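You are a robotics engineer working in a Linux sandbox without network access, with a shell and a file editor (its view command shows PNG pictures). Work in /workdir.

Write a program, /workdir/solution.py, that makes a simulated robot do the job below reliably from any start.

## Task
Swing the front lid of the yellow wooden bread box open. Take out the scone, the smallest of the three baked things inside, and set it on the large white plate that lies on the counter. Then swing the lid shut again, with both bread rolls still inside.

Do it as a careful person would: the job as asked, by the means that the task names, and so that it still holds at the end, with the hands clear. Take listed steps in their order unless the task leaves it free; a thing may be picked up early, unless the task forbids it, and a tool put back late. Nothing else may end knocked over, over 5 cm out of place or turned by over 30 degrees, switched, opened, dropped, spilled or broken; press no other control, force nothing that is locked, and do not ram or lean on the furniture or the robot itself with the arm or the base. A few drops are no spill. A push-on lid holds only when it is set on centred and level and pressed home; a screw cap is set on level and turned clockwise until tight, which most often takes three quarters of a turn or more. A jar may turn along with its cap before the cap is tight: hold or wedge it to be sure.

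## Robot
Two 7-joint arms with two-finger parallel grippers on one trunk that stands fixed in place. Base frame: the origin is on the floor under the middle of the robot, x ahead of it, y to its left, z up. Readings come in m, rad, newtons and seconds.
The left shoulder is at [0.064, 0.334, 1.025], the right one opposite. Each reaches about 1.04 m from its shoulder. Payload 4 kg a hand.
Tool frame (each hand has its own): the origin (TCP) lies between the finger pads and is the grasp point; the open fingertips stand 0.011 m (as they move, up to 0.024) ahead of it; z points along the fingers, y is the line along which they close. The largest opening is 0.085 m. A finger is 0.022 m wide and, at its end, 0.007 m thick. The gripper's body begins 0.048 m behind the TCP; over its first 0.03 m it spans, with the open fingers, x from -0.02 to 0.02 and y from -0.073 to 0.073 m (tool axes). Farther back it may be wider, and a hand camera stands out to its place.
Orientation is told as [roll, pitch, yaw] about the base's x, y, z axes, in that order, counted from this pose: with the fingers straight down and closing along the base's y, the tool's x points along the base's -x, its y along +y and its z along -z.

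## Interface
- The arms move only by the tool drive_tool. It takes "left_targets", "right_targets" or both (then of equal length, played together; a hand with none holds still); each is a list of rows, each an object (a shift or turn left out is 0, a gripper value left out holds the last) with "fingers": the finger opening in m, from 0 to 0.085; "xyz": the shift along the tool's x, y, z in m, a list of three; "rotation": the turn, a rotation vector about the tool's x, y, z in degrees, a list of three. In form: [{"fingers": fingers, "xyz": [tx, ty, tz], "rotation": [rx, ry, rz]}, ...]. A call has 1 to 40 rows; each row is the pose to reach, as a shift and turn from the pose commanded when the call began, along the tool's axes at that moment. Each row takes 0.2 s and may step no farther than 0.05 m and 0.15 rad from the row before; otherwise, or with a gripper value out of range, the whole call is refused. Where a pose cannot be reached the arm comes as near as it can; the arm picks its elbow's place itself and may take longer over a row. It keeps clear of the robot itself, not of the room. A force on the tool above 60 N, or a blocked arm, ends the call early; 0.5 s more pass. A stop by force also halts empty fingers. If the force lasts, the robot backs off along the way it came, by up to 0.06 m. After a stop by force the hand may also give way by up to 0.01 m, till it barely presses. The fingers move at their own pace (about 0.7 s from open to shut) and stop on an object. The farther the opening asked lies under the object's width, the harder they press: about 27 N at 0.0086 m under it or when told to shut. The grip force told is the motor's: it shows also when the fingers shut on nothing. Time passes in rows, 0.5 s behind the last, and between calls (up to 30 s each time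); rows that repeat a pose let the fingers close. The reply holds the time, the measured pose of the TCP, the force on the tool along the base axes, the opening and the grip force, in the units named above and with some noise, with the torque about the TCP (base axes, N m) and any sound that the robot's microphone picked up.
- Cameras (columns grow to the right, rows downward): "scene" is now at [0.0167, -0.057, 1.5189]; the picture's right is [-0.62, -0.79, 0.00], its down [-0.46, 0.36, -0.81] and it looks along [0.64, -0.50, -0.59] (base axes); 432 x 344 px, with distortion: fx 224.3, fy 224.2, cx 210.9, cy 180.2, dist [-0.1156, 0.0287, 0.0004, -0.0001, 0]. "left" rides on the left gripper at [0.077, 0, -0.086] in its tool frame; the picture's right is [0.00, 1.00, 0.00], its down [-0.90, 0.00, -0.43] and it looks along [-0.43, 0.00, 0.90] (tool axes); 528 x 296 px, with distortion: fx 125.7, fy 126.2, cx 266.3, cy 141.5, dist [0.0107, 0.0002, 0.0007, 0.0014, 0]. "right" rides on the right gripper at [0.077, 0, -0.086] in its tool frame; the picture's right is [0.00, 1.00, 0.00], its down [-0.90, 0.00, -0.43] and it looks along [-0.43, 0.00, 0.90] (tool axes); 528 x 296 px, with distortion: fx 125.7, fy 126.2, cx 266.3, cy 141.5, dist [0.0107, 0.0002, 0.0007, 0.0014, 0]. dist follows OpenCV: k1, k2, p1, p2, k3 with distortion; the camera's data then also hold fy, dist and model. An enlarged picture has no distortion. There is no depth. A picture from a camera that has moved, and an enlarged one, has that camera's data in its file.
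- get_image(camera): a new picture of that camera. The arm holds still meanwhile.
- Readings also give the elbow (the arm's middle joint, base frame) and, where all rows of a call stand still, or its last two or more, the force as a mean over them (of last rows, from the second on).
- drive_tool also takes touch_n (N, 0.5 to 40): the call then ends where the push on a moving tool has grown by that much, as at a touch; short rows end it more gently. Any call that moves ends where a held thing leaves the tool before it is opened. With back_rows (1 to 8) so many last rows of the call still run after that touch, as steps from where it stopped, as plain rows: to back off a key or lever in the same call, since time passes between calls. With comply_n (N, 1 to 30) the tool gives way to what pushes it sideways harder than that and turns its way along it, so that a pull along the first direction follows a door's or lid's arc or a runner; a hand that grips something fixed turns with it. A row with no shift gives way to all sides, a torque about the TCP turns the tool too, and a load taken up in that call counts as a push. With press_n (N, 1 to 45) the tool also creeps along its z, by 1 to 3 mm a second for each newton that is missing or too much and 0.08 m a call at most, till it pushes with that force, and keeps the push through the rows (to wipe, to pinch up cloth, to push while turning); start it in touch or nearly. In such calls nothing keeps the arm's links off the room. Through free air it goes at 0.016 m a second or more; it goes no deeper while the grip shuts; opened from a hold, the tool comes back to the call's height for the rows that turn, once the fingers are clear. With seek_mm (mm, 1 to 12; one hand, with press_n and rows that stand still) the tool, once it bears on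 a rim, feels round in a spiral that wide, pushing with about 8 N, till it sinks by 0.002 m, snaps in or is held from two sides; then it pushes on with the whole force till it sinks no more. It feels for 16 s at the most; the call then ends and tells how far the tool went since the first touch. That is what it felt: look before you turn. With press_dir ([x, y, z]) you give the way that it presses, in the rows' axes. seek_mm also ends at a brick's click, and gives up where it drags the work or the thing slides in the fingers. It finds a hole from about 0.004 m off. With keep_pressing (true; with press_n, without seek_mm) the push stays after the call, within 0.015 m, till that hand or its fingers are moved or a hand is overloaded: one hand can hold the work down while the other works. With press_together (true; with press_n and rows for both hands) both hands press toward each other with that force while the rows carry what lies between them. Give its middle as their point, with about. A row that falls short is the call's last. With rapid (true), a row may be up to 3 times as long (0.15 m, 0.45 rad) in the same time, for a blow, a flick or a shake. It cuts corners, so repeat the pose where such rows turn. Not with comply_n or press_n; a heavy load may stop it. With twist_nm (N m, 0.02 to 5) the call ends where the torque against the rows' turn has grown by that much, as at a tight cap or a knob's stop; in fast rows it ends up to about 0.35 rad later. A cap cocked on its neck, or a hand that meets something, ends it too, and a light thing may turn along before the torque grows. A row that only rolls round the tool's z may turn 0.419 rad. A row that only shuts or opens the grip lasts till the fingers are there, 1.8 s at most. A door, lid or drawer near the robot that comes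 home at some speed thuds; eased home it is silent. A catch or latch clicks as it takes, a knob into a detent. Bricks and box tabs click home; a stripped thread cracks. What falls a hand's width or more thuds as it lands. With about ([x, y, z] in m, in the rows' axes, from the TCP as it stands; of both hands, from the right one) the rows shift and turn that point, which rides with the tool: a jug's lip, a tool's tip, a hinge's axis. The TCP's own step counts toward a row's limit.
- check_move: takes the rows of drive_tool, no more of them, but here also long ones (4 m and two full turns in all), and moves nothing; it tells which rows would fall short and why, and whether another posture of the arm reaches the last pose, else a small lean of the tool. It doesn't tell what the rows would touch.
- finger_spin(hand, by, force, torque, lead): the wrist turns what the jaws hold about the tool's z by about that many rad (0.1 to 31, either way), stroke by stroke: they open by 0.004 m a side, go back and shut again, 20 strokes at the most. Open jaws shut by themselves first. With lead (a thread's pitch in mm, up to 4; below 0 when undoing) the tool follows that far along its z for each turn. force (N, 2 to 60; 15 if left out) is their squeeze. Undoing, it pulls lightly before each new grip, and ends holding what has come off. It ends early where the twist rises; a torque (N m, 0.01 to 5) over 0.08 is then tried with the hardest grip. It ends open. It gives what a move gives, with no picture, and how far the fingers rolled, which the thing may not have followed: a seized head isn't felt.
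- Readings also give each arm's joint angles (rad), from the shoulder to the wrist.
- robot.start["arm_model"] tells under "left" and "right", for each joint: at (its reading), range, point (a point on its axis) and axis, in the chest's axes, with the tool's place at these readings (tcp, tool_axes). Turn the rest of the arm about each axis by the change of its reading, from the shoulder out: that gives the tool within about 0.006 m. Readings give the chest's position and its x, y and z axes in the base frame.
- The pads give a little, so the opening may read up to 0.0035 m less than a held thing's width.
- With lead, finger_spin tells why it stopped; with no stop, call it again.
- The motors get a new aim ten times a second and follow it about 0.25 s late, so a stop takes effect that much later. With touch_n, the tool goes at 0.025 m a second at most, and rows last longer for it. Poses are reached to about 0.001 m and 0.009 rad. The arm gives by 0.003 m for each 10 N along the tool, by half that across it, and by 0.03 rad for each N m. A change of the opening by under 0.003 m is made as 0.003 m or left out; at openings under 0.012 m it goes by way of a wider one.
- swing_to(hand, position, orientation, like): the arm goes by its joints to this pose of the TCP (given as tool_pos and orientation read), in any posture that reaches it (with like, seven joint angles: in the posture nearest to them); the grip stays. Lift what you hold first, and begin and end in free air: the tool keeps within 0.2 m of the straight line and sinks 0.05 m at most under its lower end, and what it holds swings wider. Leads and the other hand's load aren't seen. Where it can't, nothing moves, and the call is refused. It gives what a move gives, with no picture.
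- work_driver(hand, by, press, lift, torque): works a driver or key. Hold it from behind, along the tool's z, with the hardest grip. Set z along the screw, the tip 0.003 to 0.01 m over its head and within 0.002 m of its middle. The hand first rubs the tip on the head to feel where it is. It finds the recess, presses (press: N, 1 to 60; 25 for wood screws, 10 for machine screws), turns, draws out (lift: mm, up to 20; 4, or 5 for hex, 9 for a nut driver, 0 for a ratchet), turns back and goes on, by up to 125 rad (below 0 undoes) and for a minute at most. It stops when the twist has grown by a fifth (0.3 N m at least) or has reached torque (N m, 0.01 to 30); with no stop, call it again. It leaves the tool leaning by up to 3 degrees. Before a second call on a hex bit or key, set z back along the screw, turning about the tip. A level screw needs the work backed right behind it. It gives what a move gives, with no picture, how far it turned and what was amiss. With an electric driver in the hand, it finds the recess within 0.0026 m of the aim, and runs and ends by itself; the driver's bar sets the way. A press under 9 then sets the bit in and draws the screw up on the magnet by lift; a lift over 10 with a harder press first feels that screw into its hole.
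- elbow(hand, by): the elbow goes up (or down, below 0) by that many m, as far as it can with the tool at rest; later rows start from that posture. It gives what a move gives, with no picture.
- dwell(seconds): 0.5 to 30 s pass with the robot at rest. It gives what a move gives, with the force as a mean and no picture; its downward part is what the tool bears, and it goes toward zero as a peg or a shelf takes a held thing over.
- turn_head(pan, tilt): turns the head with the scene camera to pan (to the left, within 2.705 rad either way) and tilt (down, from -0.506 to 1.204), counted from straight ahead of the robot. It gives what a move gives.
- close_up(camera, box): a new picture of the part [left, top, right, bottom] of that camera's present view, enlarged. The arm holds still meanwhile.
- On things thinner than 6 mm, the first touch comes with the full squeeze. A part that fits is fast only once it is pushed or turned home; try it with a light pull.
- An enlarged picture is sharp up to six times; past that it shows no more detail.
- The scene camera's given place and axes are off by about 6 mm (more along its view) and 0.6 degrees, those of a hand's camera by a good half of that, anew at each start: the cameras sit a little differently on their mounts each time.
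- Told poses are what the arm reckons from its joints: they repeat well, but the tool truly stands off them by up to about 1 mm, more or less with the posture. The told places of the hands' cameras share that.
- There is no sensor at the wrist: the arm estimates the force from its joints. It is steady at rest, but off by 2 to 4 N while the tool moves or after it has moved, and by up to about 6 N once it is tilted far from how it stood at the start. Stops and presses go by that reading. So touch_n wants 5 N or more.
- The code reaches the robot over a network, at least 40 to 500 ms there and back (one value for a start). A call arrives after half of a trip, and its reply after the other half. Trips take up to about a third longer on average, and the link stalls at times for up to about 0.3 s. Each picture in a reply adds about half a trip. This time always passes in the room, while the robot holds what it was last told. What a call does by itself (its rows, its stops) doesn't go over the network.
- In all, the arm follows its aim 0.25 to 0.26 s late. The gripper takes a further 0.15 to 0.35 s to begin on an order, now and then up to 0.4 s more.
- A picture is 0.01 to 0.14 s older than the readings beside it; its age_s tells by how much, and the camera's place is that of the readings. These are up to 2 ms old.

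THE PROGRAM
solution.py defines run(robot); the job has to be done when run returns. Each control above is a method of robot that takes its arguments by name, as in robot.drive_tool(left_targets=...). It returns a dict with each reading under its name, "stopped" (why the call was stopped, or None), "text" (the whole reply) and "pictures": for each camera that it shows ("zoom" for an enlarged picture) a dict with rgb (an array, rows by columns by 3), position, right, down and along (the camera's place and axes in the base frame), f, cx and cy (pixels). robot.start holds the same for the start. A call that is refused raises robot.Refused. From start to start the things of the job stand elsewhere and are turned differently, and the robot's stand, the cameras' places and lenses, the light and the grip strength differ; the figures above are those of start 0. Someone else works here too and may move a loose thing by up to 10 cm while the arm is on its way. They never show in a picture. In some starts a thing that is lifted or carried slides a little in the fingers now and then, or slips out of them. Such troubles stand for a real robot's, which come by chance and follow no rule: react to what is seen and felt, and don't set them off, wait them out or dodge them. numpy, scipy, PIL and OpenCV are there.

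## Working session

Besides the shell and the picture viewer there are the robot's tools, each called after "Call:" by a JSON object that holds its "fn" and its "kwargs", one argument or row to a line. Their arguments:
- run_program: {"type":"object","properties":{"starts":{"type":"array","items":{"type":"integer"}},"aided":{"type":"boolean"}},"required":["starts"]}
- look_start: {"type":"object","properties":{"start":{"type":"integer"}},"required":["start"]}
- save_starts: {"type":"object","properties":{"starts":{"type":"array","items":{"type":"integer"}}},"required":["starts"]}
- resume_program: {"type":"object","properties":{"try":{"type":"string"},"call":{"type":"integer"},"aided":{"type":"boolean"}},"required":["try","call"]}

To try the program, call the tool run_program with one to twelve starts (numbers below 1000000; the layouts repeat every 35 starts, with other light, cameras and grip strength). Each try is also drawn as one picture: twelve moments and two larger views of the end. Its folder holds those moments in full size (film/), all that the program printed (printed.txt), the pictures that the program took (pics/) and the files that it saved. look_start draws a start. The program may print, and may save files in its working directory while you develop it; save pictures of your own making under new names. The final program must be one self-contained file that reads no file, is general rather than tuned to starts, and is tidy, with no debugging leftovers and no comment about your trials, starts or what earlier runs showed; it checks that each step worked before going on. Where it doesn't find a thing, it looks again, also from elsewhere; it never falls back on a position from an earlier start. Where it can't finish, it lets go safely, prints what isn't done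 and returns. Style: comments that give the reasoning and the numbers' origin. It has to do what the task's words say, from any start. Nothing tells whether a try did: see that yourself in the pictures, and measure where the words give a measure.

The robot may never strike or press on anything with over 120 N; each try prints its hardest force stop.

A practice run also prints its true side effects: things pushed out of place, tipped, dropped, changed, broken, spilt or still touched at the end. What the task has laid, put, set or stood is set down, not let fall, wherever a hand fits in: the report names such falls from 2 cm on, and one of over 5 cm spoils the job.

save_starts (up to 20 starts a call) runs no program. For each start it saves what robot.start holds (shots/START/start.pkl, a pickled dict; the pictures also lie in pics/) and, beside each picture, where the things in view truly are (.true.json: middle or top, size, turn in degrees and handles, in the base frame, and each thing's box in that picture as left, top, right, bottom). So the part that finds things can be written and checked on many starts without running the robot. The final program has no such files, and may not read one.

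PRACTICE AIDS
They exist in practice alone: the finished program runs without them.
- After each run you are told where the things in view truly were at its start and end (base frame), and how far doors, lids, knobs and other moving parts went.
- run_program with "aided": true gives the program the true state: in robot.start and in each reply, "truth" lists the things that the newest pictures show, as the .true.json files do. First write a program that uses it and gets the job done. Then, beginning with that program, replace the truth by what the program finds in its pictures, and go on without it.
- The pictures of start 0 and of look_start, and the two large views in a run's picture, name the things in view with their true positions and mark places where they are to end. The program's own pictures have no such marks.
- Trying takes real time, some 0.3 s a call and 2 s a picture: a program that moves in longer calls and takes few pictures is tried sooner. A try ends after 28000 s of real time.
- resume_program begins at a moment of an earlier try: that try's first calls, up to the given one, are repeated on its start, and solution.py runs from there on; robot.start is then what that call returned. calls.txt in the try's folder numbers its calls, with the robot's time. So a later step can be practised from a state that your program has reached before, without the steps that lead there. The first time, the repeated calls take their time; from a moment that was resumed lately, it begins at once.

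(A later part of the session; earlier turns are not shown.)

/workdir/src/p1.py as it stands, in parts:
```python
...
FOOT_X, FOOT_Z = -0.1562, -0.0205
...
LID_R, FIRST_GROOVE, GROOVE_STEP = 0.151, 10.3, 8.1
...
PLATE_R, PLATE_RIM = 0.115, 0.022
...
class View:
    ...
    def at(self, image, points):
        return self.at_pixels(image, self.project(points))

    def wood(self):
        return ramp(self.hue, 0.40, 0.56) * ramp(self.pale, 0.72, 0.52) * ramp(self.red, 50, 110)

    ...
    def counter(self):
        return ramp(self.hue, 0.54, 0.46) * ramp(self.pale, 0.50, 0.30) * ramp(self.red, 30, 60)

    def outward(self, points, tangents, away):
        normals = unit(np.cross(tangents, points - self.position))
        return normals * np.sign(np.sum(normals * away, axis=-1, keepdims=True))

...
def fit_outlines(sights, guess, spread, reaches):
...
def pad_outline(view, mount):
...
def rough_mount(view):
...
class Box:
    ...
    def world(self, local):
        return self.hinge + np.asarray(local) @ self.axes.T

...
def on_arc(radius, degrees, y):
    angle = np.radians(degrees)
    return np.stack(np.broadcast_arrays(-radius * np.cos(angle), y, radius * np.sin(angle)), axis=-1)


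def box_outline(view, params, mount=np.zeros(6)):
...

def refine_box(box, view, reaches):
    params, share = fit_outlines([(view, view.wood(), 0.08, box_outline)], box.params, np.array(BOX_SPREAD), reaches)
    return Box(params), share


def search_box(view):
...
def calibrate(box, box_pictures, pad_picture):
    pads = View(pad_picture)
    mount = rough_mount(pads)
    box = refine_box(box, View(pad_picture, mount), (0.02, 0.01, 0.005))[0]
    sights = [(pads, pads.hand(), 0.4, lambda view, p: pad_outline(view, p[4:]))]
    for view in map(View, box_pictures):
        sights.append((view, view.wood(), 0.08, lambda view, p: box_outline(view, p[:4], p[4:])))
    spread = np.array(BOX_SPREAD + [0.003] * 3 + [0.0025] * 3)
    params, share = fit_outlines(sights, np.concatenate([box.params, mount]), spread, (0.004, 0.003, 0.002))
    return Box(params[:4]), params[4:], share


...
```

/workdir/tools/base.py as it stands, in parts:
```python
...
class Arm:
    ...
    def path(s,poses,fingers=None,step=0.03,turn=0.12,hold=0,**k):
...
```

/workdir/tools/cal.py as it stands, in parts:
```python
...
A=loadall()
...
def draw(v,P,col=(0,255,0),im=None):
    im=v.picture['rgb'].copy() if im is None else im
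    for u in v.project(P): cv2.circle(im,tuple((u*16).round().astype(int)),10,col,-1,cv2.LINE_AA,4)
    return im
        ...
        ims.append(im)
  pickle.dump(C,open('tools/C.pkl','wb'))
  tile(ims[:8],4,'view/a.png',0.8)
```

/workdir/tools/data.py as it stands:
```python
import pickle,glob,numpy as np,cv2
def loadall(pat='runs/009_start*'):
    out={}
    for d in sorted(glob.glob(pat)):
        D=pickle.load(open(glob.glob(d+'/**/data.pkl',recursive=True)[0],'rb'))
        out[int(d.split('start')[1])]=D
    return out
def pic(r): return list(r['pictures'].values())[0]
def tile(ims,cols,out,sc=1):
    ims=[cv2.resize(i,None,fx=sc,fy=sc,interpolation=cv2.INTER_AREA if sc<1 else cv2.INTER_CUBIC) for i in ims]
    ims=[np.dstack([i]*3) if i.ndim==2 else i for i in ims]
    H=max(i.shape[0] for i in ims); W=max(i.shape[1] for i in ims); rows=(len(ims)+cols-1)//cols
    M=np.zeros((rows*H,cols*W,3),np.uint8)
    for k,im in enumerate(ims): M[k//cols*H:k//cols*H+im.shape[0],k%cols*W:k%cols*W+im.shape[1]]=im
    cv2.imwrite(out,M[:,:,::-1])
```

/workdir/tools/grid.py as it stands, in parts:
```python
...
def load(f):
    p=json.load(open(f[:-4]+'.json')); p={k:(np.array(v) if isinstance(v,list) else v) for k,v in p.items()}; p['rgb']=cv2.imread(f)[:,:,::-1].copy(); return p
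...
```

```bash
cd /workdir && cat tools/kin.py; cat tools/ba.py; python - <<'E'
import json,glob
for s in range(35):
    T={}
    for f in glob.glob(f'shots/{s}/pics/*.true.json'):
        d=json.load(open(f))
        d=d if isinstance(d,list) else d.get('things',d)
        for t in d: T.setdefault(t['name'],t)
    import pickle
    st=pickle.load(open(f'shots/{s}/start.pkl','rb'))
    print(s,T.get('bread box lid',{}).get('pivot'),T.get('supper plate',{}).get('centre'),st['right_tool_pos'],st['left_tool_pos'],st['head pan, tilt'],[k for k in T if 'plate' in k or 'dish' in k or 'saucer' in k])
E
```

```text
import pickle, numpy as np
from scipy.spatial.transform import Rotation as Rot
def fk(m,q,chest=np.array([0,0,1.0246])):
    R=np.eye(3); t=np.zeros(3); pts=[]; axs=[]
    for a,p,ax,qi in zip(m['at'],m['point'],m['axis'],q):
        p=np.array(p); ax=np.array(ax)/np.linalg.norm(ax)
        pts.append(R@p+t+chest); axs.append(R@ax)
        Ri=Rot.from_rotvec(ax*(qi-a)).as_matrix()
        t=t+R@(p-Ri@p); R=R@Ri
    return R@np.array(m['tcp'])+t+chest, R@np.array(m['tool_axes']).T, np.array(pts), np.array(axs)
def ik(m,q0,p,R,it=200):
    q=np.array(q0,float); lo,hi=np.array(m['range']).T
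    for _ in range(it):
        pp,RR,pts,axs=fk(m,q)
        e=np.r_[p-pp,0.3*Rot.from_matrix(R@RR.T).as_rotvec()]
        if np.linalg.norm(e)<1e-4: break
        J=np.vstack([np.cross(axs,pp-pts).T,0.3*axs.T])
        dq=J.T@np.linalg.solve(J@J.T+1e-4*np.eye(6),e)
        dq*=min(1,0.2/np.abs(dq).max())
        q=np.clip(q+dq,lo,hi)
    return q,np.linalg.norm(e)
def fwd(pitch,yaw=0,roll=0):
    """fingers ahead, pitch deg below level, camera on top"""
    a=np.radians(pitch)
    z=np.array([np.cos(a),0,-np.sin(a)]); x=np.array([np.sin(a),0,np.cos(a)])
    return Rot.from_euler('z',yaw,degrees=True).as_matrix()@np.c_[x,np.cross(z,x),z]@Rot.from_euler('z',roll,degrees=True).as_matrix()
if __name__=='__main__':
    np.set_printoptions(precision=3,suppress=True,linewidth=150)
    for i in range(35):
        s=pickle.load(open(f'shots/{i}/start.pkl','rb'))
        print(i,s['right_joint angles'],s['right_elbow'],s['left_joint angles'], s['pictures']['right']['f'],s['pictures']['scene']['f'],s['pictures']['right']['rgb'].shape,s['pictures']['scene']['rgb'].shape)
    m=pickle.load(open(f'shots/0/start.pkl','rb'))['arm_model']['right']
    p,R,pts,axs=fk(m,np.zeros(7)); print(p,R,pts,axs,sep='\n')
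# offline bundle adjustment of the box's and pads' outline over all recorded starts
import sys; sys.path[:0]=['tools','src']
from data import *
from p1 import *
import p1
np.set_printoptions(precision=2,suppress=True,linewidth=160)
A=loadall()
def T(r,n): return [t for t in r['truth'] if t['name']==n][0]
ang=np.linspace(-2,68,24); kn=np.linspace(-2,68,8)
def boxpts(m):
    foot=np.array([-0.1575+m[0],0,-0.022+m[1]])+np.linspace(-.18,.18,36)[:,None]*Y
    r=0.16+np.interp(ang,kn,m[3:11])
    P=np.vstack([foot]+[on_arc(r,ang,sd*(0.2+m[2])) for sd in(1,-1)])
    Tn=np.vstack([np.tile(Y,(36,1))]+[on_arc(1.,ang+90,0.)]*2)
    aw=np.vstack([np.tile(-X-Z,(36,1)),np.tile(Y,(24,1)),np.tile(-Y,(24,1))])
    return P,Tn,aw
def padpts(m):
    al=np.linspace(0,1,10)[:,None];P=[];Tn=[];aw=[]
    for sd in(1,-1):
        y=sd*(0.0426)
        for a,b,o in (([-.007,y,.011+m[11]],[.008,y,.011+m[11]],Z),([-.011+m[12],y,-.02],[-.011+m[12],y,.006],-X),([.011+m[13],y+sd*.002,.011],[.011+m[13],y+sd*.005,.011],Z)):
            a,b=np.array(a),np.array(b);P.append(a+al*(b-a));Tn.append(np.tile(b-a,(10,1)));aw.append(np.tile(o,(10,1)))
    return np.vstack(P),np.vstack(Tn),np.vstack(aw)
S=list(A); NM=14
x=np.zeros(NM+10*len(S)); spread=np.r_[np.full(NM,0.01),np.tile([.003]*3+[.005]*3+[.0012]*3+[0.1],len(S))]
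sights=[]
for k,s in enumerate(S):
    D=A[s]; o=np.array(T(D['ready'],'bread box lid')['pivot'])
    def bo(x,v,k=k,o=o):
        c=x[NM+10*k:NM+10*k+10]; b=Box([*(o+c[6:9]),c[9]]); P,Tn,aw=boxpts(x); P=v.remounted(b.world(P),c[:6]); return P,v.outward(P,Tn,aw)
    def po(x,v,k=k):
        c=x[NM+10*k:NM+10*k+10]; P,Tn,aw=padpts(x); P=v.remounted(v.tool+P@v.tool_axes.T,c[:6]); return P,v.outward(P,Tn@v.tool_axes.T,aw@v.tool_axes.T)
    for n in ['ready','farz','near','in']:
        v=View(pic(D[n])); sights.append((v,v.wood(),0.08,bo))
    v=View(pic(D['farz'])); sights.append((v,-np.sqrt(v.red+10),0.4,po))
    # coarse start for the camera
    P,N=po(x,v); st=np.arange(-.01,.0101,.001); sh=np.stack(np.meshgrid(st,st,st),-1).reshape(-1,3); mv=P-(sh@v.axes.T)[:,None]; dk=sights[-1][1]
    x[NM+10*k:NM+10*k+3]=sh[np.minimum(np.nan_to_num(v.at(dk,mv-.001*N)-v.at(dk,mv+.001*N)),4).mean(1).argmax()]
for reach in (0.01,0.005,0.003,0.002):
    found=[v.find_edges(im,*ol(x,v),reach if le<0.1 else 0.002,le) for v,im,le,ol in sights]
    def miss(x):
        out=[]
        for (v,_,_,ol),(px,ac,seen) in zip(sights,found):
            P=ol(x,v)[0]; pp=(P-v.position)@v.axes[:,2]/v.picture['f']
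            out.append((np.sum((v.project(P)-px)*ac,1)*pp)*seen)
        return out
    def res(x):
        sc=np.concatenate(miss(x))/(reach/4); return np.r_[np.sign(sc)*np.sqrt(np.log1p(sc**2)),x/spread*2]
    x=least_squares(res,x,x_scale=spread,max_nfev=12).x
print('model',x[:NM]*1000)
for k,s in enumerate(S):
    c=x[NM+10*k:NM+10*k+10]; print(s,c[:3]*1000,np.degrees(c[3:6]),c[6:9]*1000,round(c[9],2))
M=miss(x)
for j,n in enumerate(['ready','farz','near','in','pad']):
    m=np.array(M[j::5])*1000; print(n,np.median(np.abs(m[m!=0])).round(2),np.median(m,0)[::3].round(1))
0 [0.985, -0.3, 0.932] [0.605, -0.567, 0.921] [0.2676, -0.2647, 1.2596] [0.4584, -0.0373, 1.1691] [-0.665, 0.625] ['supper plate']
1 [0.985, -0.25, 0.932] [0.57, -0.299, 0.921] [0.367, -0.2767, 1.1693] [0.4579, 0.0417, 1.1687] [-0.274, 0.682] ['supper plate']
2 [0.985, -0.3, 0.932] [0.62, -0.462, 0.921] [0.3451, -0.3039, 1.2082] [0.459, -0.0215, 1.1693] [-0.555, 0.588] ['supper plate']
3 [0.985, -0.25, 0.932] [0.56, -0.345, 0.921] [0.3692, -0.2751, 1.1979] [0.4597, 0.0099, 1.1694] [-0.456, 0.654] ['supper plate']
4 [0.985, -0.25, 0.932] [0.591, -0.583, 0.921] [0.3222, -0.3282, 1.2296] [0.4596, -0.005, 1.1701] [-0.449, 0.627] ['supper plate']
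5 [0.985, -0.25, 0.932] [0.626, -0.396, 0.921] [0.4092, -0.3576, 1.169] [0.3692, 0.073, 1.1694] [-0.48, 0.614] ['supper plate']
6 [0.985, -0.25, 0.932] [0.613, -0.284, 0.921] [0.359, -0.2872, 1.1692] [0.3686, 0.0744, 1.2096] [-0.396, 0.716] ['supper plate']
7 [0.985, -0.25, 0.932] [0.607, -0.296, 0.921] [0.3838, -0.2535, 1.1694] [0.3721, 0.054, 1.2045] [-0.363, 0.744] ['supper plate']
8 [0.985, -0.35, 0.932] [0.578, -0.589, 0.921] [0.3373, -0.314, 1.1905] [0.4598, -0.0016, 1.1694] [-0.733, 0.81] ['supper plate']
9 [0.985, -0.25, 0.932] [0.605, -0.483, 0.921] [0.3169, -0.3327, 1.2093] [0.373, 0.0493, 1.217] [-0.504, 0.733] ['supper plate']
10 [0.985, -0.3, 0.932] [0.601, -0.602, 0.921] [0.3178, -0.3324, 1.2136] [0.4591, 0.0299, 1.1696] [-0.63, 0.557] ['supper plate']
11 [0.985, -0.35, 0.932] [0.616, -0.518, 0.921] [0.3385, -0.3111, 1.2246] [0.4589, 0.0366, 1.1696] [-0.578, 0.75] ['supper plate']
12 [0.985, -0.25, 0.932] [0.585, -0.552, 0.921] [0.4159, -0.4483, 1.1696] [0.4596, 0.0125, 1.1698] [-0.539, 0.506] ['supper plate']
13 [0.985, -0.25, 0.932] [0.628, -0.412, 0.921] [0.4082, -0.3589, 1.1694] [0.371, 0.0602, 1.1694] [-0.372, 0.56] ['supper plate']
14 [0.985, -0.25, 0.932] [0.617, -0.59, 0.921] [0.3524, -0.2964, 1.2008] [0.4582, 0.0315, 1.1695] [-0.435, 0.564] ['supper plate']
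15 [0.985, -0.3, 0.932] [0.635, -0.374, 0.921] [0.3303, -0.3196, 1.2069] [0.3735, 0.0463, 1.2259] [-0.508, 0.567] ['supper plate']
16 [0.985, -0.25, 0.932] [0.64, -0.374, 0.921] [0.3388, -0.3109, 1.2243] [0.4562, 0.0587, 1.1965] [-0.319, 0.641] ['supper plate']
17 [0.985, -0.25, 0.932] [0.628, -0.375, 0.921] [0.3692, -0.2744, 1.169] [0.4588, 0.0323, 1.1694] [-0.298, 0.541] ['supper plate']
18 [0.985, -0.25, 0.932] [0.624, -0.503, 0.921] [0.3183, -0.3315, 1.2019] [0.3763, 0.0031, 1.2331] [-0.511, 0.785] ['supper plate']
19 [0.985, -0.25, 0.932] [0.598, -0.358, 0.921] [0.4108, -0.3571, 1.1694] [0.3706, 0.0625, 1.1691] [-0.365, 0.761] ['supper plate']
20 [0.985, -0.25, 0.932] [0.594, -0.547, 0.921] [0.3553, -0.2921, 1.1896] [0.4594, -0.009, 1.1693] [-0.443, 0.763] ['supper plate']
21 [0.985, -0.25, 0.932] [0.652, -0.457, 0.921] [0.3723, -0.2689, 1.2011] [0.4561, 0.0556, 1.169] [-0.45, 0.798] ['supper plate']
22 [0.985, -0.3, 0.932] [0.669, -0.509, 0.921] [0.3359, -0.3141, 1.191] [0.4594, -0.0164, 1.1689] [-0.354, 0.606] ['supper plate']
23 [0.985, -0.3, 0.932] [0.629, -0.354, 0.921] [0.3277, -0.3233, 1.2078] [0.4582, 0.0369, 1.1697] [-0.377, 0.686] ['supper plate']
24 [0.985, -0.35, 0.932] [0.585, -0.447, 0.921] [0.3087, -0.341, 1.2123] [0.4583, -0.0407, 1.1687] [-0.387, 0.775] ['supper plate']
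25 [0.985, -0.3, 0.932] [0.604, -0.26, 0.921] [0.399, -0.3687, 1.1694] [0.3769, 0.0097, 1.2326] [-0.501, 0.771] ['supper plate']
26 [0.985, -0.25, 0.932] [0.603, -0.315, 0.921] [0.3746, -0.2669, 1.1908] [0.375, 0.0245, 1.2275] [-0.206, 0.712] ['supper plate']
27 [0.985, -0.35, 0.932] [0.637, -0.421, 0.921] [0.4112, -0.3548, 1.1697] [0.4587, 0.0343, 1.169] [-0.654, 0.733] ['supper plate']
28 [0.985, -0.25, 0.932] [0.596, -0.303, 0.921] [0.3826, -0.2552, 1.1693] [0.3717, 0.0569, 1.1689] [-0.391, 0.833] ['supper plate']
29 [0.985, -0.25, 0.932] [0.638, -0.441, 0.921] [0.301, -0.2259, 1.2168] [0.3727, 0.0499, 1.2149] [-0.489, 0.71] ['supper plate']
30 [0.985, -0.3, 0.932] [0.572, -0.355, 0.921] [0.3662, -0.2786, 1.2167] [0.4562, 0.0568, 1.1922] [-0.503, 0.712] ['supper plate']
31 [0.985, -0.25, 0.932] [0.651, -0.549, 0.921] [0.3564, -0.2907, 1.1694] [0.4581, 0.0409, 1.1692] [-0.421, 0.565] ['supper plate']
32 [0.985, -0.25, 0.932] [0.615, -0.277, 0.921] [0.2953, -0.2334, 1.2571] [0.373, 0.049, 1.2263] [-0.461, 0.745] ['supper plate']
33 [0.985, -0.25, 0.932] [0.636, -0.642, 0.921] [0.3431, -0.3062, 1.2175] [0.4568, 0.0525, 1.2011] [-0.384, 0.607] ['supper plate']
34 [0.985, -0.25, 0.932] [0.641, -0.38, 0.921] [0.3653, -0.2788, 1.1693] [0.3756, 0.0249, 1.2386] [-0.443, 0.586] ['supper plate']
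```

```bash
cd /workdir && cat > tools/t1.py <<'E'
import sys,time; sys.path[:0]=['tools','src']
from data import *
from p1 import *
from cal import draw,T,A
ims=[]
for s,D in A.items():
    v=View(pic(D['farz'])); m=rough_mount(v); print(s,m*1000)
    im=draw(v,pad_outline(v,m)[0]); im=draw(v,pad_outline(v,np.zeros(6))[0],(0,0,255),im)
    ims.append(im[200:,100:430])
tile(ims,2,'view/a.png',2.2)
E
python tools/t1.py
```

```text
0 [ 1. -1.  2.  0.  0.  0.]
1 [2. 5. 1. 0. 0. 0.]
12 [-1.  1.  6.  0.  0.  0.]
22 [2. 2. 2. 0. 0. 0.]
24 [1. 6. 0. 0. 0. 0.]
5 [1. 0. 6. 0. 0. 0.]
8 [-2.  3.  1.  0.  0.  0.]
9 [ 2.  5. -6.  0.  0.  0.]
```

View /workdir/view/a.png

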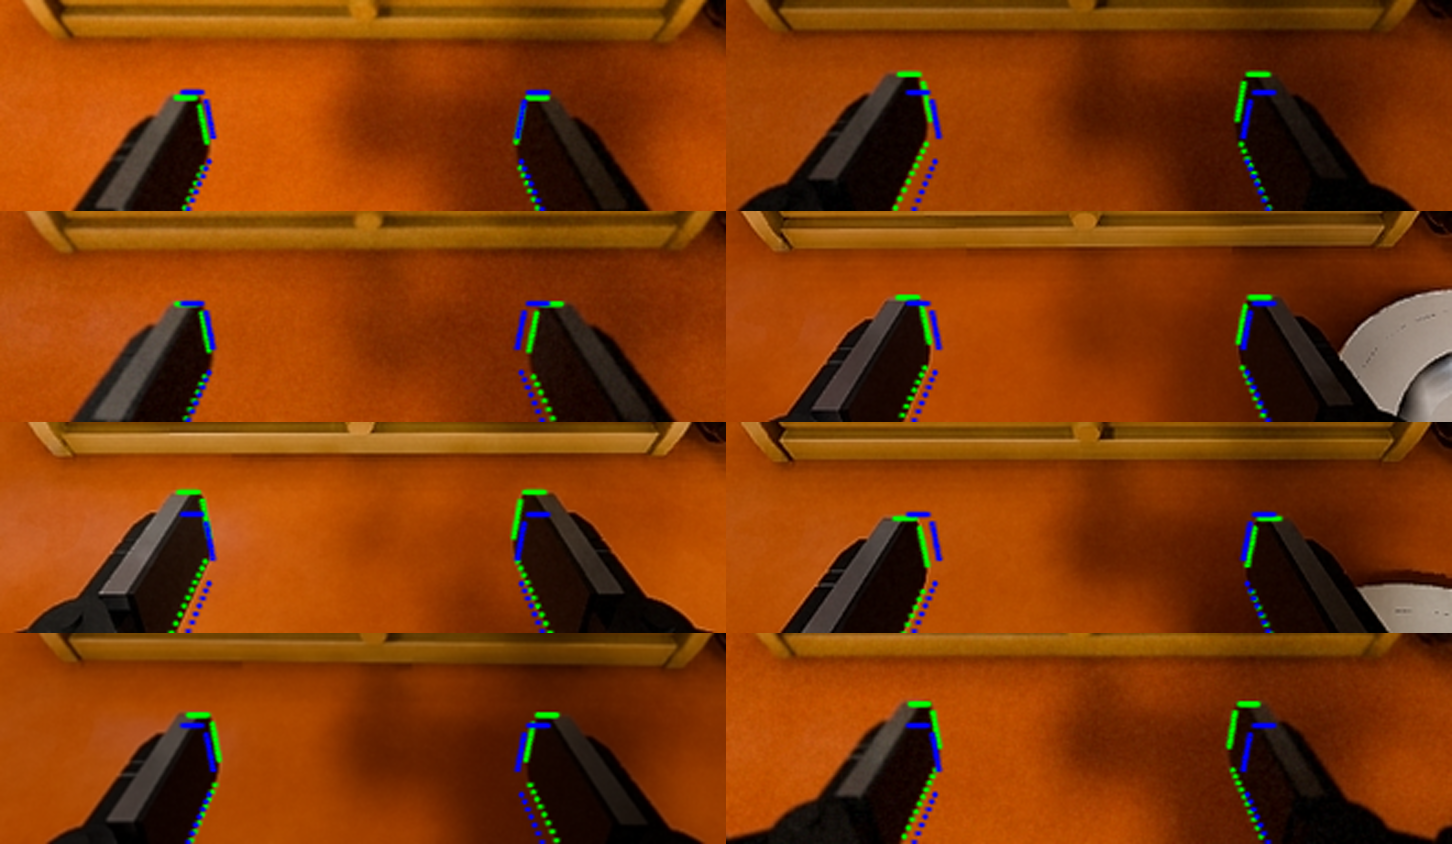

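```bash
cd /workdir && cat > tools/t1.py <<'E'
import sys,time; sys.path[:0]=['tools','src']
from data import *
from p1 import *
from cal import draw,T,A
ims=[]
D=A[9]; o=np.array(T(D['ready'],'bread box lid')['pivot'])
b0=search_box(View(pic(D['ready'])))
v=View(pic(D['farz'])); m=rough_mount(v)
b1,q=refine_box(b0,View(pic(D['farz']),m),(0.02,0.01,0.005)); print((b1.hinge-o)*1000,b1.yaw,q)
for n in ('ready','farz','near'):
    v=View(pic(D[n]),m)
    b,q=refine_box(b0,v,(0.02,0.01,0.005)); print(n,(b.hinge-o)*1000,b.yaw,q)
    im=draw(v,box_outline(v,b1.params)[0]); ims+=[im,(v.wood()*255).astype(np.uint8)]
tile(ims,2,'view/a.png',1.5)
E
python tools/t1.py
```

```text
[ 9.4 -3.7 -4.1] 0.0031267594962293443 0.9642857142857143
ready [-0.8  0.3  7.2] -0.09307013394355929 0.9761904761904762
farz [ 9.4 -3.7 -4.1] 0.0031267594962293443 0.9642857142857143
near [ 6.2 -7.3 -2.8] 0.33040927057492675 0.8928571428571429
```

View /workdir/view/a.png

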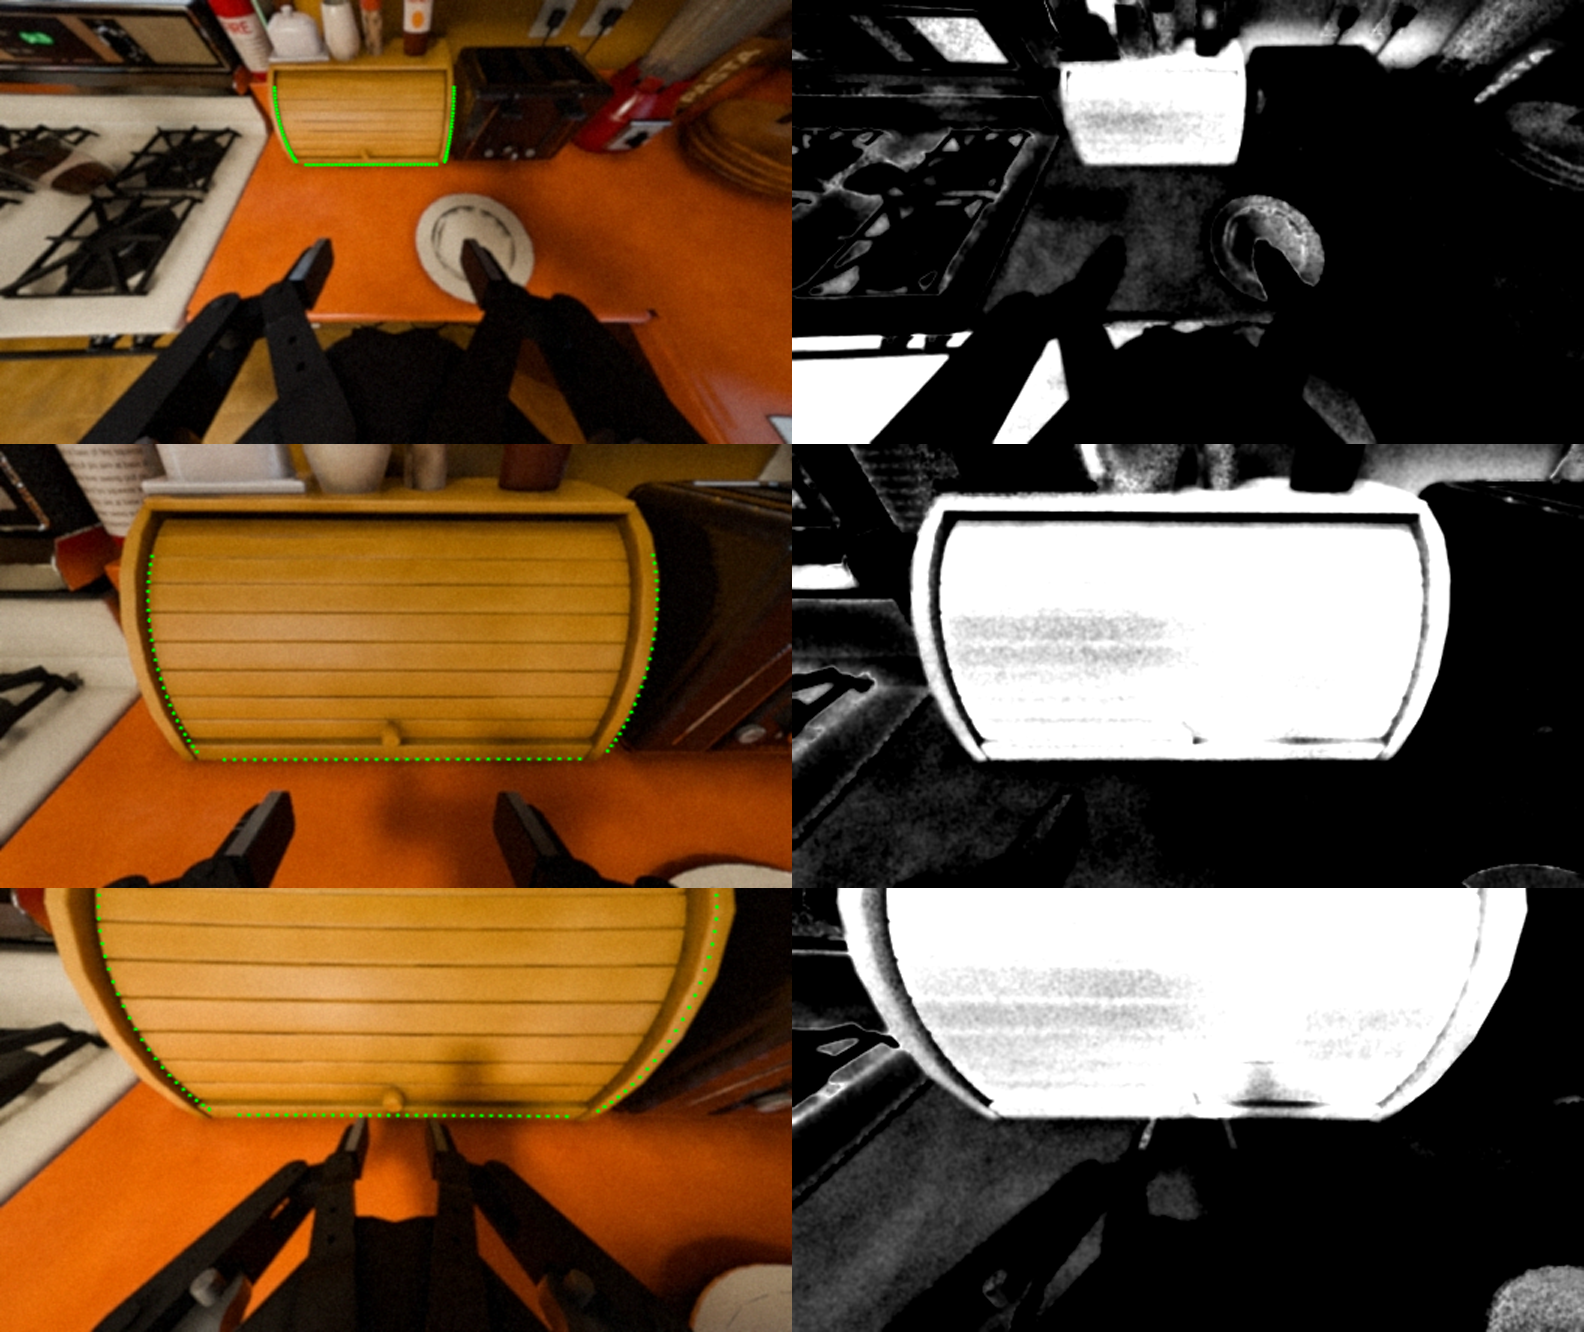

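```bash
cd /workdir && for s in 9 0 8; do grep -v '^\[(' runs/009_start$s/printed.txt | cut -c1-330 | head -6; done; cat > tools/t1.py <<'E'
import sys,time; sys.path[:0]=['tools','src']
from data import *
from p1 import *
from cal import draw,T,A
C=pickle.load(open('tools/C.pkl','rb'))
ims=[]
for s in (0,1,22,12):
  D=A[s]; b,m=C[s]
  for n in ('farz','inz'):
    v=View(pic(D[n]),m)
    angles = np.arange(-8, 75, 0.2)
    across = np.linspace(-.17,.17,200)
    im=np.stack([v.at(v.rgb[...,c], b.world(on_arc(LID_R, angles[:, None], across))) for c in range(3)],-1)
    im=np.nan_to_num(im).astype(np.uint8)[::-1].copy()
    for a in range(0,71,10): cv2.putText(im,f'-{a}',(0,int((75-a)/0.2)+3),0,0.35,(255,255,255))
    ims.append(im)
tile(ims,8,'view/a.png',1)
E
python tools/t1.py
```

```text
swing t 11.5 [ 0.5002 -0.3302  1.1801] err [ 0.2 -0.2  0.1] [-0.1 -0.  -0.3] F [0.1, -1.4, -1.8] M [0.14, -0.25, 0.12] w 0.0851 0.0 q [0.66, -0.346, 0.429, 2.096, 0.67, 0.482, -0.641] None [-0.0] []
grip t 24.0 [ 0.8096 -0.2469  0.9568] err [-0.1558  3.1    -0.2421] [-0.1  0.1  0.5] F [0.1, -1.6, -2.4] M [0.45, -0.52, 0.56] w 0.0175 17.2 q [0.003, 0.744, -0.257, 1.7, 2.559, 0.457, -2.539] None [-0.0] []
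opened t 28.7 [ 0.8823 -0.2484  1.0758] err [-0.9511  1.6    -1.6111] [-0.   0.5  0.2] F [-3.4, 0.2, -4.1] M [0.52, -0.39, 0.24] w 0.0175 17.3 q [0.487, 0.831, 0.843, 1.026, 2.297, -0.67, -2.796] None [50.0] []
look t 35.8 [ 0.7197 -0.2494  1.0001] err [-0.3  0.6  0.1] [ 0.1 -0.   0.1] F [-1.6, -1.1, -3.8] M [0.23, -0.72, 0.04] w 0.0847 0.1 q [-0.157, 0.656, -0.52, 2.073, 2.705, 0.906, -2.639] None [50.0] []
swing t 15.0 [ 0.4998 -0.3303  1.1801] err [-0.2 -0.3  0.1] [-0.3 -0.  -0. ] F [0.1, -1.9, 0.6] M [0.38, 0.06, 0.25] w 0.0853 0.1 q [0.67, -0.349, 0.438, 2.098, 0.682, 0.483, -0.646] None [-0.0] []
grip t 26.4 [ 0.81   -0.3005  0.9573] err [ 0.2442 -0.5     0.2579] [-0.1  0.  -0.2] F [1.5, -0.4, -0.3] M [0.18, 0.03, -0.05] w 0.0176 18.3 q [-0.11, 0.737, -0.269, 1.723, -0.412, -0.433, 0.496] None [-0.0] []
opened t 31.0 [ 0.8828 -0.3005  1.0778] err [-0.4511 -0.5     0.3889] [-0.1 -0.  -0. ] F [-3.2, -2.7, -1.7] M [0.14, -0.32, 0.25] w 0.0176 18.7 q [0.297, 0.759, 0.55, 1.049, -0.616, 0.581, 0.323] None [49.8] []
look t 36.3 [ 0.7197 -0.2999  0.9999] err [-0.3  0.1 -0.1] [ 0.2 -0.1 -0.2] F [0.0, -0.3, 1.6] M [0.11, 0.25, 0.08] w 0.085 0.1 q [-0.077, 0.592, -0.213, 2.108, -0.182, -0.824, 0.202] None [49.8] []
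swing t 14.3 [ 0.4998 -0.3304  1.1802] err [-0.2 -0.4  0.2] [-0.1 -0.1  0.1] F [-0.8, 0.0, -2.2] M [0.03, -0.23, -0.08] w 0.0851 0.1 q [0.67, -0.351, 0.44, 2.1, 0.677, 0.478, -0.641] None [-0.0] []
grip t 24.0 [ 0.8098 -0.352   0.9572] err [ 0.0442 -2.      0.1579] [-0.2  0.1 -0.3] F [2.0, -3.4, -4.2] M [0.06, -0.44, -0.11] w 0.0175 33.6 q [-0.066, 0.712, -0.033, 1.73, 0.054, -0.38, -0.01] None [-0.0] []
opened t 28.6 [ 0.8819 -0.352   1.0773] err [-1.3511 -2.     -0.1111] [-0.2  0.1 -0.1] F [-1.7, -2.2, -3.8] M [-0.03, -0.24, -0.18] w 0.0175 34.0 q [-0.08, 0.728, -0.093, 1.04, 0.068, 0.511, -0.003] None [49.5] []
look t 33.4 [ 0.7194 -0.35    1.    ] err [-0.6  0.   0. ] [-0.  -0.1 -0.1] F [-1.4, 1.4, -3.1] M [-0.01, -0.35, -0.3] w 0.0851 0.1 q [-0.098, 0.576, -0.054, 2.115, 0.056, -0.806, 0.005] None [49.5] []
```

View /workdir/view/a.png

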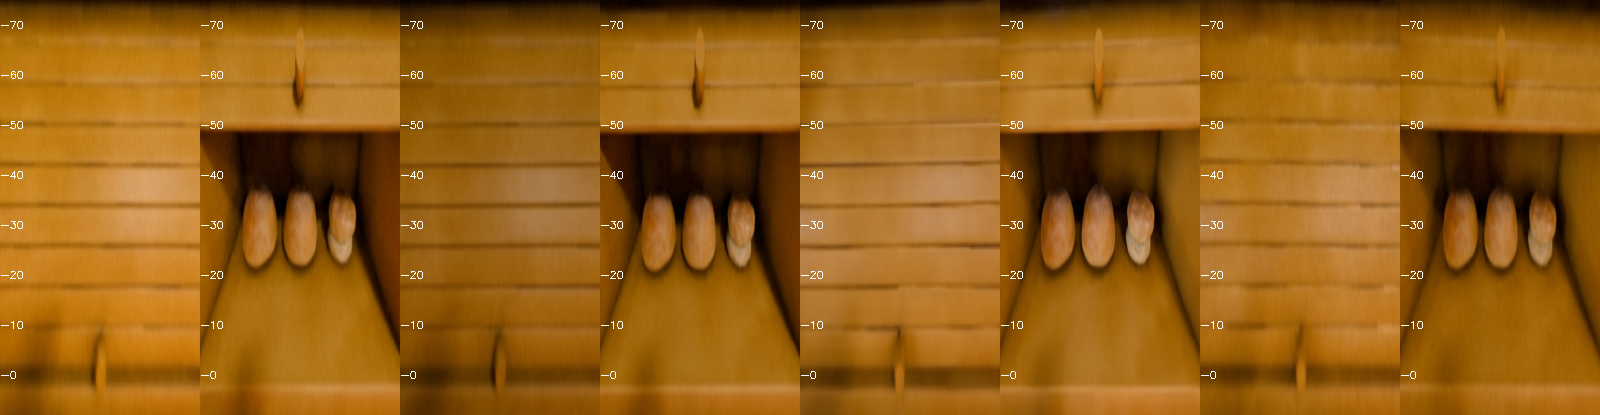

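```bash
cd /workdir && python - <<'E'
s=open('src/p1.py').read()
s=s.replace('''def refine_box(box, view, reaches):
    params, share = fit_outlines([(view, view.wood(), 0.08, box_outline)],''','''def solid_wood(box, view):
    stripe = 0.03 * view.picture["f"] / np.linalg.norm(box.world([FOOT_X, 0, 0]) - view.position)
    return cv2.morphologyEx(view.wood(), cv2.MORPH_CLOSE, np.ones((1, int(stripe) | 1), np.uint8))


def refine_box(box, view, reaches):
    params, share = fit_outlines([(view, solid_wood(box, view), 0.08, box_outline)],''')
s=s.replace("sights.append((view, view.wood(), 0.08,","sights.append((view, solid_wood(box, view), 0.08,")
s+='''

def lid_angle(box, view, R=0.147):
    angles = np.arange(-6, 66, 0.1)
    across = np.linspace(-0.16, 0.16, 64)
    light = np.log(view.at(view.red, box.world(on_arc(R, angles[:, None], across))) + 20)
    step = np.median(np.nan_to_num(gaussian_filter1d(light, 10, axis=0, order=1)), axis=1)
    return angles[step.argmax()], step*25


def on_circle(radius, count=48):
    turn = np.linspace(0, 2 * np.pi, count, endpoint=False)
    return radius * np.column_stack([np.cos(turn), np.sin(turn), np.zeros(count)])


def plate_outline(view, params, height):
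    x, y, radius = params
    points = [x, y, height] + on_circle(radius)
    return points, view.outward(points, np.cross(Z, on_circle(1.0)), on_circle(1.0))


def search_plate(view, counter):
    china, orange = view.china(), view.counter()
    grid = np.meshgrid(np.arange(0.3, 1.0, 0.008), np.arange(-1.0, 0.3, 0.008), counter + PLATE_RIM)
    centres = np.stack(grid, axis=-1).reshape(-1, 1, 3)
    hits = view.at(china, centres + on_circle(PLATE_R - 0.01, 24)) * view.at(orange, centres + on_circle(PLATE_R + 0.01, 24))
    score = np.nan_to_num(hits).mean(axis=1)
    x, y, height = centres[score.argmax(), 0]
    params, share = fit_outlines([(view, china - orange, 0.15, lambda v, p: plate_outline(v, p, height))],
                                 [x, y, PLATE_R], np.array([0.02, 0.02, 0.002]), (0.015, 0.008))
    far = np.linalg.norm(centres[:, 0, :2] - params[:2], axis=1) > 0.06
    return params, share, score.max(), score[far].max()
'''
open('src/p1.py','w').write(s)
E
python tools/cal.py | grep -v '^  '
cat > tools/t1.py <<'E'
import sys,time; sys.path[:0]=['tools','src']
from data import *
from p1 import *
from cal import draw,T,A
C=pickle.load(open('tools/C.pkl','rb'))
for s,D in A.items():
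  b,m=C[s]; out=[]
  for n in ('farz','near','inz'):
    a,st=lid_angle(b,View(pic(D[n]),m)); i=st.argmax(); st2=st.copy(); st2[max(0,i-30):i+30]=0
    out.append(f'{n} {a:.1f} {st.max():.2f} {st2.max():.2f}')
  print(s,out,T(D['in'],'bread box lid')['now'])
  P=np.array([t for r in D.values() for t in r['truth'] if t['name']=='supper plate'][0]['centre'])
  for n in ('head0','ready','far','head1'):
    t=time.time(); p,q,k,k2=search_plate(View(pic(D[n]),m*(n[0]!='h')),b.counter); print('    ',n,(p-[P[0],P[1],0])*1000,f'{q:.2f} {k:.2f} {k2:.2f}',round(time.time()-t,2))
import json
for s in range(35):
    st=pickle.load(open(f'shots/{s}/start.pkl','rb'))
    P=[t for f in glob.glob(f'shots/{s}/pics/*.true.json') for t in (lambda d: d if isinstance(d,list) else d['things'])(json.load(open(f))) if t['name']=='supper plate'][0]['centre']
    o=[]
    for c in ('scene','right'):
        p,q,k,k2=search_plate(View(st['pictures'][c]),0.91); o.append(f'{(p-[P[0],P[1],0])*1000} {q:.2f} {k:.2f} {k2:.2f}')
    print(s,o)
E
python tools/t1.py
```

```text
0 [-3.4 -3.8  3. ] -1.7 | [-0.2 -2.6  0.1] 0.16 [ 0.1 -1.2  2. ] [-0.17, 0.21, -0.3] 0.9 0.8 0.3
1 [1.8 4.5 6.3] -0.3 | [-0.9  0.7 -0.2] 0.08 [1.9 4.7 2.2] [-0.13, 0.33, -0.1] 0.88 0.8 0.4
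12 [-1.8 -6.4  4.2] 0.2 | [ 0.6 -0.9 -0.8] 0.49 [-1.   0.8  5.4] [0.08, -0.27, -0.33] 0.84 0.8 0.3
22 [0.8 7.5 1. ] 0.6 | [-0.7  1.5 -1.2] -0.11 [1.9 1.7 2.5] [-0.08, 0.12, 0.53] 0.86 0.8 0.4
24 [ 6.6  0.2 -0.2] -1.7 | [ 0.3  1.5 -4.2] 0.2 [0.7 4.5 0.4] [-0.5, 0.03, -0.02] 0.85 0.8 0.4
5 [-3.3  0.9  6.5] -0.6 | [-0.7 -0.  -0.9] -0.07 [ 0.9 -0.3  6.5] [-0.17, 0.13, -0.12] 0.89 0.7 0.3
8 [ 4.1 -6.5  6.1] -1.1 | [ 1.1 -3.4  1.7] -0.28 [-2.1  2.4  2.5] [-0.33, 0.04, -0.11] 0.88 0.7 0.3
9 [6.4 2.2 4.5] -0.2 | [0.8 8.7 4.2] 0.4 [ 2.9  5.1 -5.4] [-0.05, -0.44, -0.37] 0.72 0.8 0.4
0 ['farz 0.3 0.23 0.11', 'near -0.3 0.17 0.11', 'inz 49.8 0.95 0.07'] 49.8
     head0 [ -1.4  -1.  111.9] 0.88 0.70 0.30 0.05
     ready [ -2.2   1.7 113.1] 0.79 0.61 0.21 0.05
     far [ -1.   -0.1 114.6] 0.23 0.26 0.18 0.05
     head1 [ -2.2  -3.7 114. ] 0.52 0.46 0.30 0.06
1 ['farz 0.2 0.24 0.13', 'near -0.5 0.18 0.12', 'inz 49.6 1.03 0.11'] 49.8
     head0 [ 13.9  -2.5 117.7] 1.00 0.95 0.27 0.05
     ready [ -2.6   0.9 115.1] 0.92 0.79 0.23 0.05
     far [151.5 433.5 114.9] 0.15 0.18 0.17 0.06
     head1 [ 13.6  -2.4 117.6] 0.79 0.76 0.33 0.05
12 ['farz 0.4 0.27 0.10', 'near -0.2 0.20 0.13', 'inz 49.7 0.70 0.09'] 49.9
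     head0 [-13.1  11.1 113.2] 0.85 0.79 0.36 0.05
     ready [  1.5  -0.1 115.7] 0.83 0.79 0.20 0.05
     far [  0.8  -2.1 115.2] 0.21 0.21 0.17 0.05
     head1 [-17.3   2.6 120.7] 0.50 0.42 0.36 0.06
22 ['farz -0.0 0.30 0.13', 'near -0.5 0.29 0.12', 'inz 50.1 0.80 0.06'] 49.7
     head0 [ -3.3   9.  115.7] 0.88 0.72 0.31 0.05
     ready [ -3.4   5.  114.3] 0.90 0.92 0.21 0.05
     far [ -4.1   5.1 114.8] 0.40 0.37 0.19 0.05
     head1 [ -4.7   8.6 116. ] 0.38 0.35 0.28 0.05
24 ['farz 0.4 0.31 0.06', 'near 0.1 0.21 0.09', 'inz 49.8 0.60 0.13'] 49.5
     head0 [ 11.8  -1.2 117.6] 1.00 0.97 0.30 0.05
     ready [ -2.9   3.  115.6] 0.88 0.84 0.21 0.05
     far [120.3 482.7 115.3] 0.15 0.17 0.16 0.06
     head1 [ 10.8  -1.8 117.6] 0.69 0.65 0.24 0.05
5 ['farz 0.1 0.26 0.18', 'near -0.7 0.20 0.14', 'inz 49.8 1.04 0.11'] 49.7
     head0 [  2.1  -6.7 117.6] 1.00 0.97 0.28 0.05
     ready [ -3.4   1.3 114.7] 0.92 0.92 0.23 0.05
     far [ -2.4   0.5 113.5] 0.38 0.33 0.20 0.05
     head1 [  0.8  -7.  116.9] 0.81 0.75 0.32 0.05
8 ['farz 0.3 0.21 0.13', 'near -0.4 0.24 0.13', 'inz 49.4 0.98 0.10'] 49.5
     head0 [ 14.8 -12.4 117.5] 1.00 0.84 0.27 0.06
     ready [ -1.7   2.7 113.2] 0.65 0.59 0.21 0.05
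     far [ -2.6   2.7 114.7] 0.15 0.17 0.16 0.05
     head1 [ 12.9 -13.2 119. ] 0.44 0.43 0.28 0.05
9 ['farz 0.6 0.27 0.12', 'near -0.4 0.19 0.12', 'inz 50.3 0.97 0.17'] 50.0
     head0 [  6.8   7.  115.5] 0.98 0.88 0.29 0.05
     ready [ -0.3   7.4 113.9] 0.88 0.82 0.23 0.05
     far [  3.6  10.6 113. ] 0.29 0.25 0.17 0.05
     head1 [  5.5   6.  115.8] 0.60 0.52 0.34 0.05
0 ['[ -0.2  -3.1 113.8] 0.69 0.50 0.19', '[ -7.1  -3.  114.1] 0.71 0.59 0.19']
1 ['[ 13.1  -1.7 117.3] 0.92 0.89 0.25', '[ -9.   -4.3 114.9] 1.00 0.99 0.17']
2 ['[ -4.    2.8 115.6] 0.88 0.83 0.24', '[ -1.9  -3.9 116.4] 0.83 0.78 0.12']
3 ['[ 12.3   8.4 116.7] 0.96 0.94 0.17', '[  0.5  -2.  116. ] 0.90 0.87 0.17']
4 ['[  6.6   6.8 115.8] 0.92 0.81 0.16', '[  1.   -8.  115.9] 0.85 0.80 0.13']
5 ['[  1.6  -5.8 117.2] 0.96 0.92 0.26', '[ -2.   -3.4 116.6] 1.00 0.94 0.14']
6 ['[  1.8   2.5 114.3] 0.90 0.87 0.29', '[-12.6  -7.1 114.4] 1.00 0.99 0.18']
7 ['[ -2.2   8.3 114.5] 0.92 0.91 0.21', '[ -7.5  -1.1 113.8] 0.94 0.90 0.18']
8 ['[ 15.6 -15.  119.3] 0.94 0.68 0.19', '[ -8.7   5.8 114.7] 0.67 0.55 0.14']
9 ['[ 12.6   3.8 116.6] 0.92 0.83 0.17', '[-15.8   0.6 112.4] 0.79 0.68 0.17']
10 ['[  1.5   5.8 117.7] 0.60 0.49 0.18', '[ -4.3   1.9 115. ] 0.77 0.73 0.13']
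11 ['[ -3.9  -2.7 112.9] 0.98 0.85 0.16', '[ -9.6  -2.4 112.5] 0.83 0.81 0.18']
12 ['[-13.2  11.1 113.6] 0.96 0.93 0.19', '[  0.4   2.5 116.1] 0.88 0.88 0.17']
13 ['[-11.5   6.4 113.3] 0.96 0.94 0.24', '[-11.8  -1.3 113.1] 0.88 0.82 0.18']
14 ['[  5.   -2.8 115.3] 0.79 0.62 0.23', '[ -0.3   0.8 117.6] 0.62 0.53 0.12']
15 ['[ -3.2   7.7 115.1] 0.88 0.81 0.17', '[ -9.8   1.3 114. ] 1.00 0.94 0.20']
16 ['[ -5.6  -0.2 114.8] 0.96 0.95 0.18', '[-14.4   3.8 112. ] 0.92 0.87 0.22']
17 ['[  8.3  -1.8 116.5] 0.88 0.82 0.30', '[ -4.8  -3.1 116.2] 0.75 0.75 0.19']
18 ['[ 18.1   2.7 116.8] 0.92 0.83 0.18', '[ -3.9  -2.3 115. ] 0.75 0.71 0.17']
19 ['[  3.2  16.6 116.2] 1.00 0.99 0.34', '[ -9.   -0.2 113.6] 1.00 1.00 0.20']
20 ['[  1.9   5.7 113.8] 0.90 0.67 0.23', '[ -2.5   0.9 116.4] 0.85 0.76 0.14']
21 ['[ -4.6   2.5 116.1] 0.85 0.82 0.18', '[ -0.6   2.7 114.5] 0.85 0.83 0.12']
22 ['[ -3.9   9.1 116.1] 0.75 0.70 0.24', '[  1.   -5.3 116.6] 0.71 0.63 0.16']
23 ['[-10.3   1.1 113.7] 1.00 0.98 0.19', '[ -7.7  -0.9 112.1] 1.00 0.98 0.18']
24 ['[  8.8   1.4 117.1] 0.94 0.89 0.16', '[ -6.    0.1 115.6] 0.77 0.79 0.22']
25 ['[  9.4   7.7 118.3] 1.00 0.95 0.30', '[ -1.5   1.2 116.7] 0.88 0.88 0.16']
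26 ['[ 12.2  -4.1 116.3] 0.96 0.92 0.19', '[ -2.7   0.7 114.2] 1.00 0.90 0.13']
27 ['[ 14.1  -1.5 118.5] 0.96 0.89 0.33', '[ -8.2  -0.5 115.7] 0.83 0.83 0.14']
28 ['[  4.1 -12.7 116.7] 0.98 0.91 0.16', '[ -3.1  -2.5 112.8] 0.90 0.85 0.17']
29 ['[  9.3   3.4 115.1] 0.40 0.27 0.25', '[-11.5   1.  113. ] 0.73 0.60 0.18']
30 ['[-13.9  12.5 114.4] 1.00 0.98 0.17', '[ -1.5  -1.7 117.5] 0.90 0.88 0.18']
31 ['[ 209.4 -275.   115.2] 0.10 0.20 0.18', '[-11.3   1.5 114.2] 0.67 0.62 0.17']
32 ['[ -4.6   5.5 114.2] 0.94 0.92 0.19', '[ -5.7  -0.1 114.7] 1.00 0.99 0.19']
33 ['[ -4.7  -8.3 114.9] 0.71 0.49 0.19', '[ -3.1  -1.5 117.3] 0.62 0.53 0.16']
34 ['[ -7.4   1.  114.6] 0.83 0.76 0.29', '[ -7.3   3.6 115.5] 0.71 0.71 0.17']
```

```bash
cd /workdir && cat > tools/t1.py <<'E'
import sys,time; sys.path[:0]=['tools','src']
from data import *
from p1 import *
from cal import draw,T,A
C=pickle.load(open('tools/C.pkl','rb'))
ims=[]
D=A[9]; o=np.array(T(D['ready'],'bread box lid')['pivot'])
b0=search_box(View(pic(D['ready'])))
v=View(pic(D['farz'])); m=rough_mount(v)
b1,q=refine_box(b0,View(pic(D['farz']),m),(0.02,0.01,0.005)); print((b1.hinge-o)*1000,b1.yaw,q)
b1,m=C[9]
for n in ('ready','farz','near'):
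    v=View(pic(D[n]),m)
    b,q=refine_box(b0,v,(0.02,0.01,0.005)); print(n,(b.hinge-o)*1000,b.yaw,q)
    im=draw(v,box_outline(v,b1.params)[0]); ims+=[im,(solid_wood(b1,v)*255).astype(np.uint8)]
tile(ims,2,'view/a.png',1.5)
E
python tools/t1.py
```

```text
[0.7 6.7 5.5] 0.03246982436530904 1.0
ready [-1.9  5.   6.8] 0.19147009278136823 0.9761904761904762
farz [0.8 9.5 4.8] 0.5330860931840707 1.0
near [0.7 8.  4. ] 0.5255817122895433 0.9047619047619048
```

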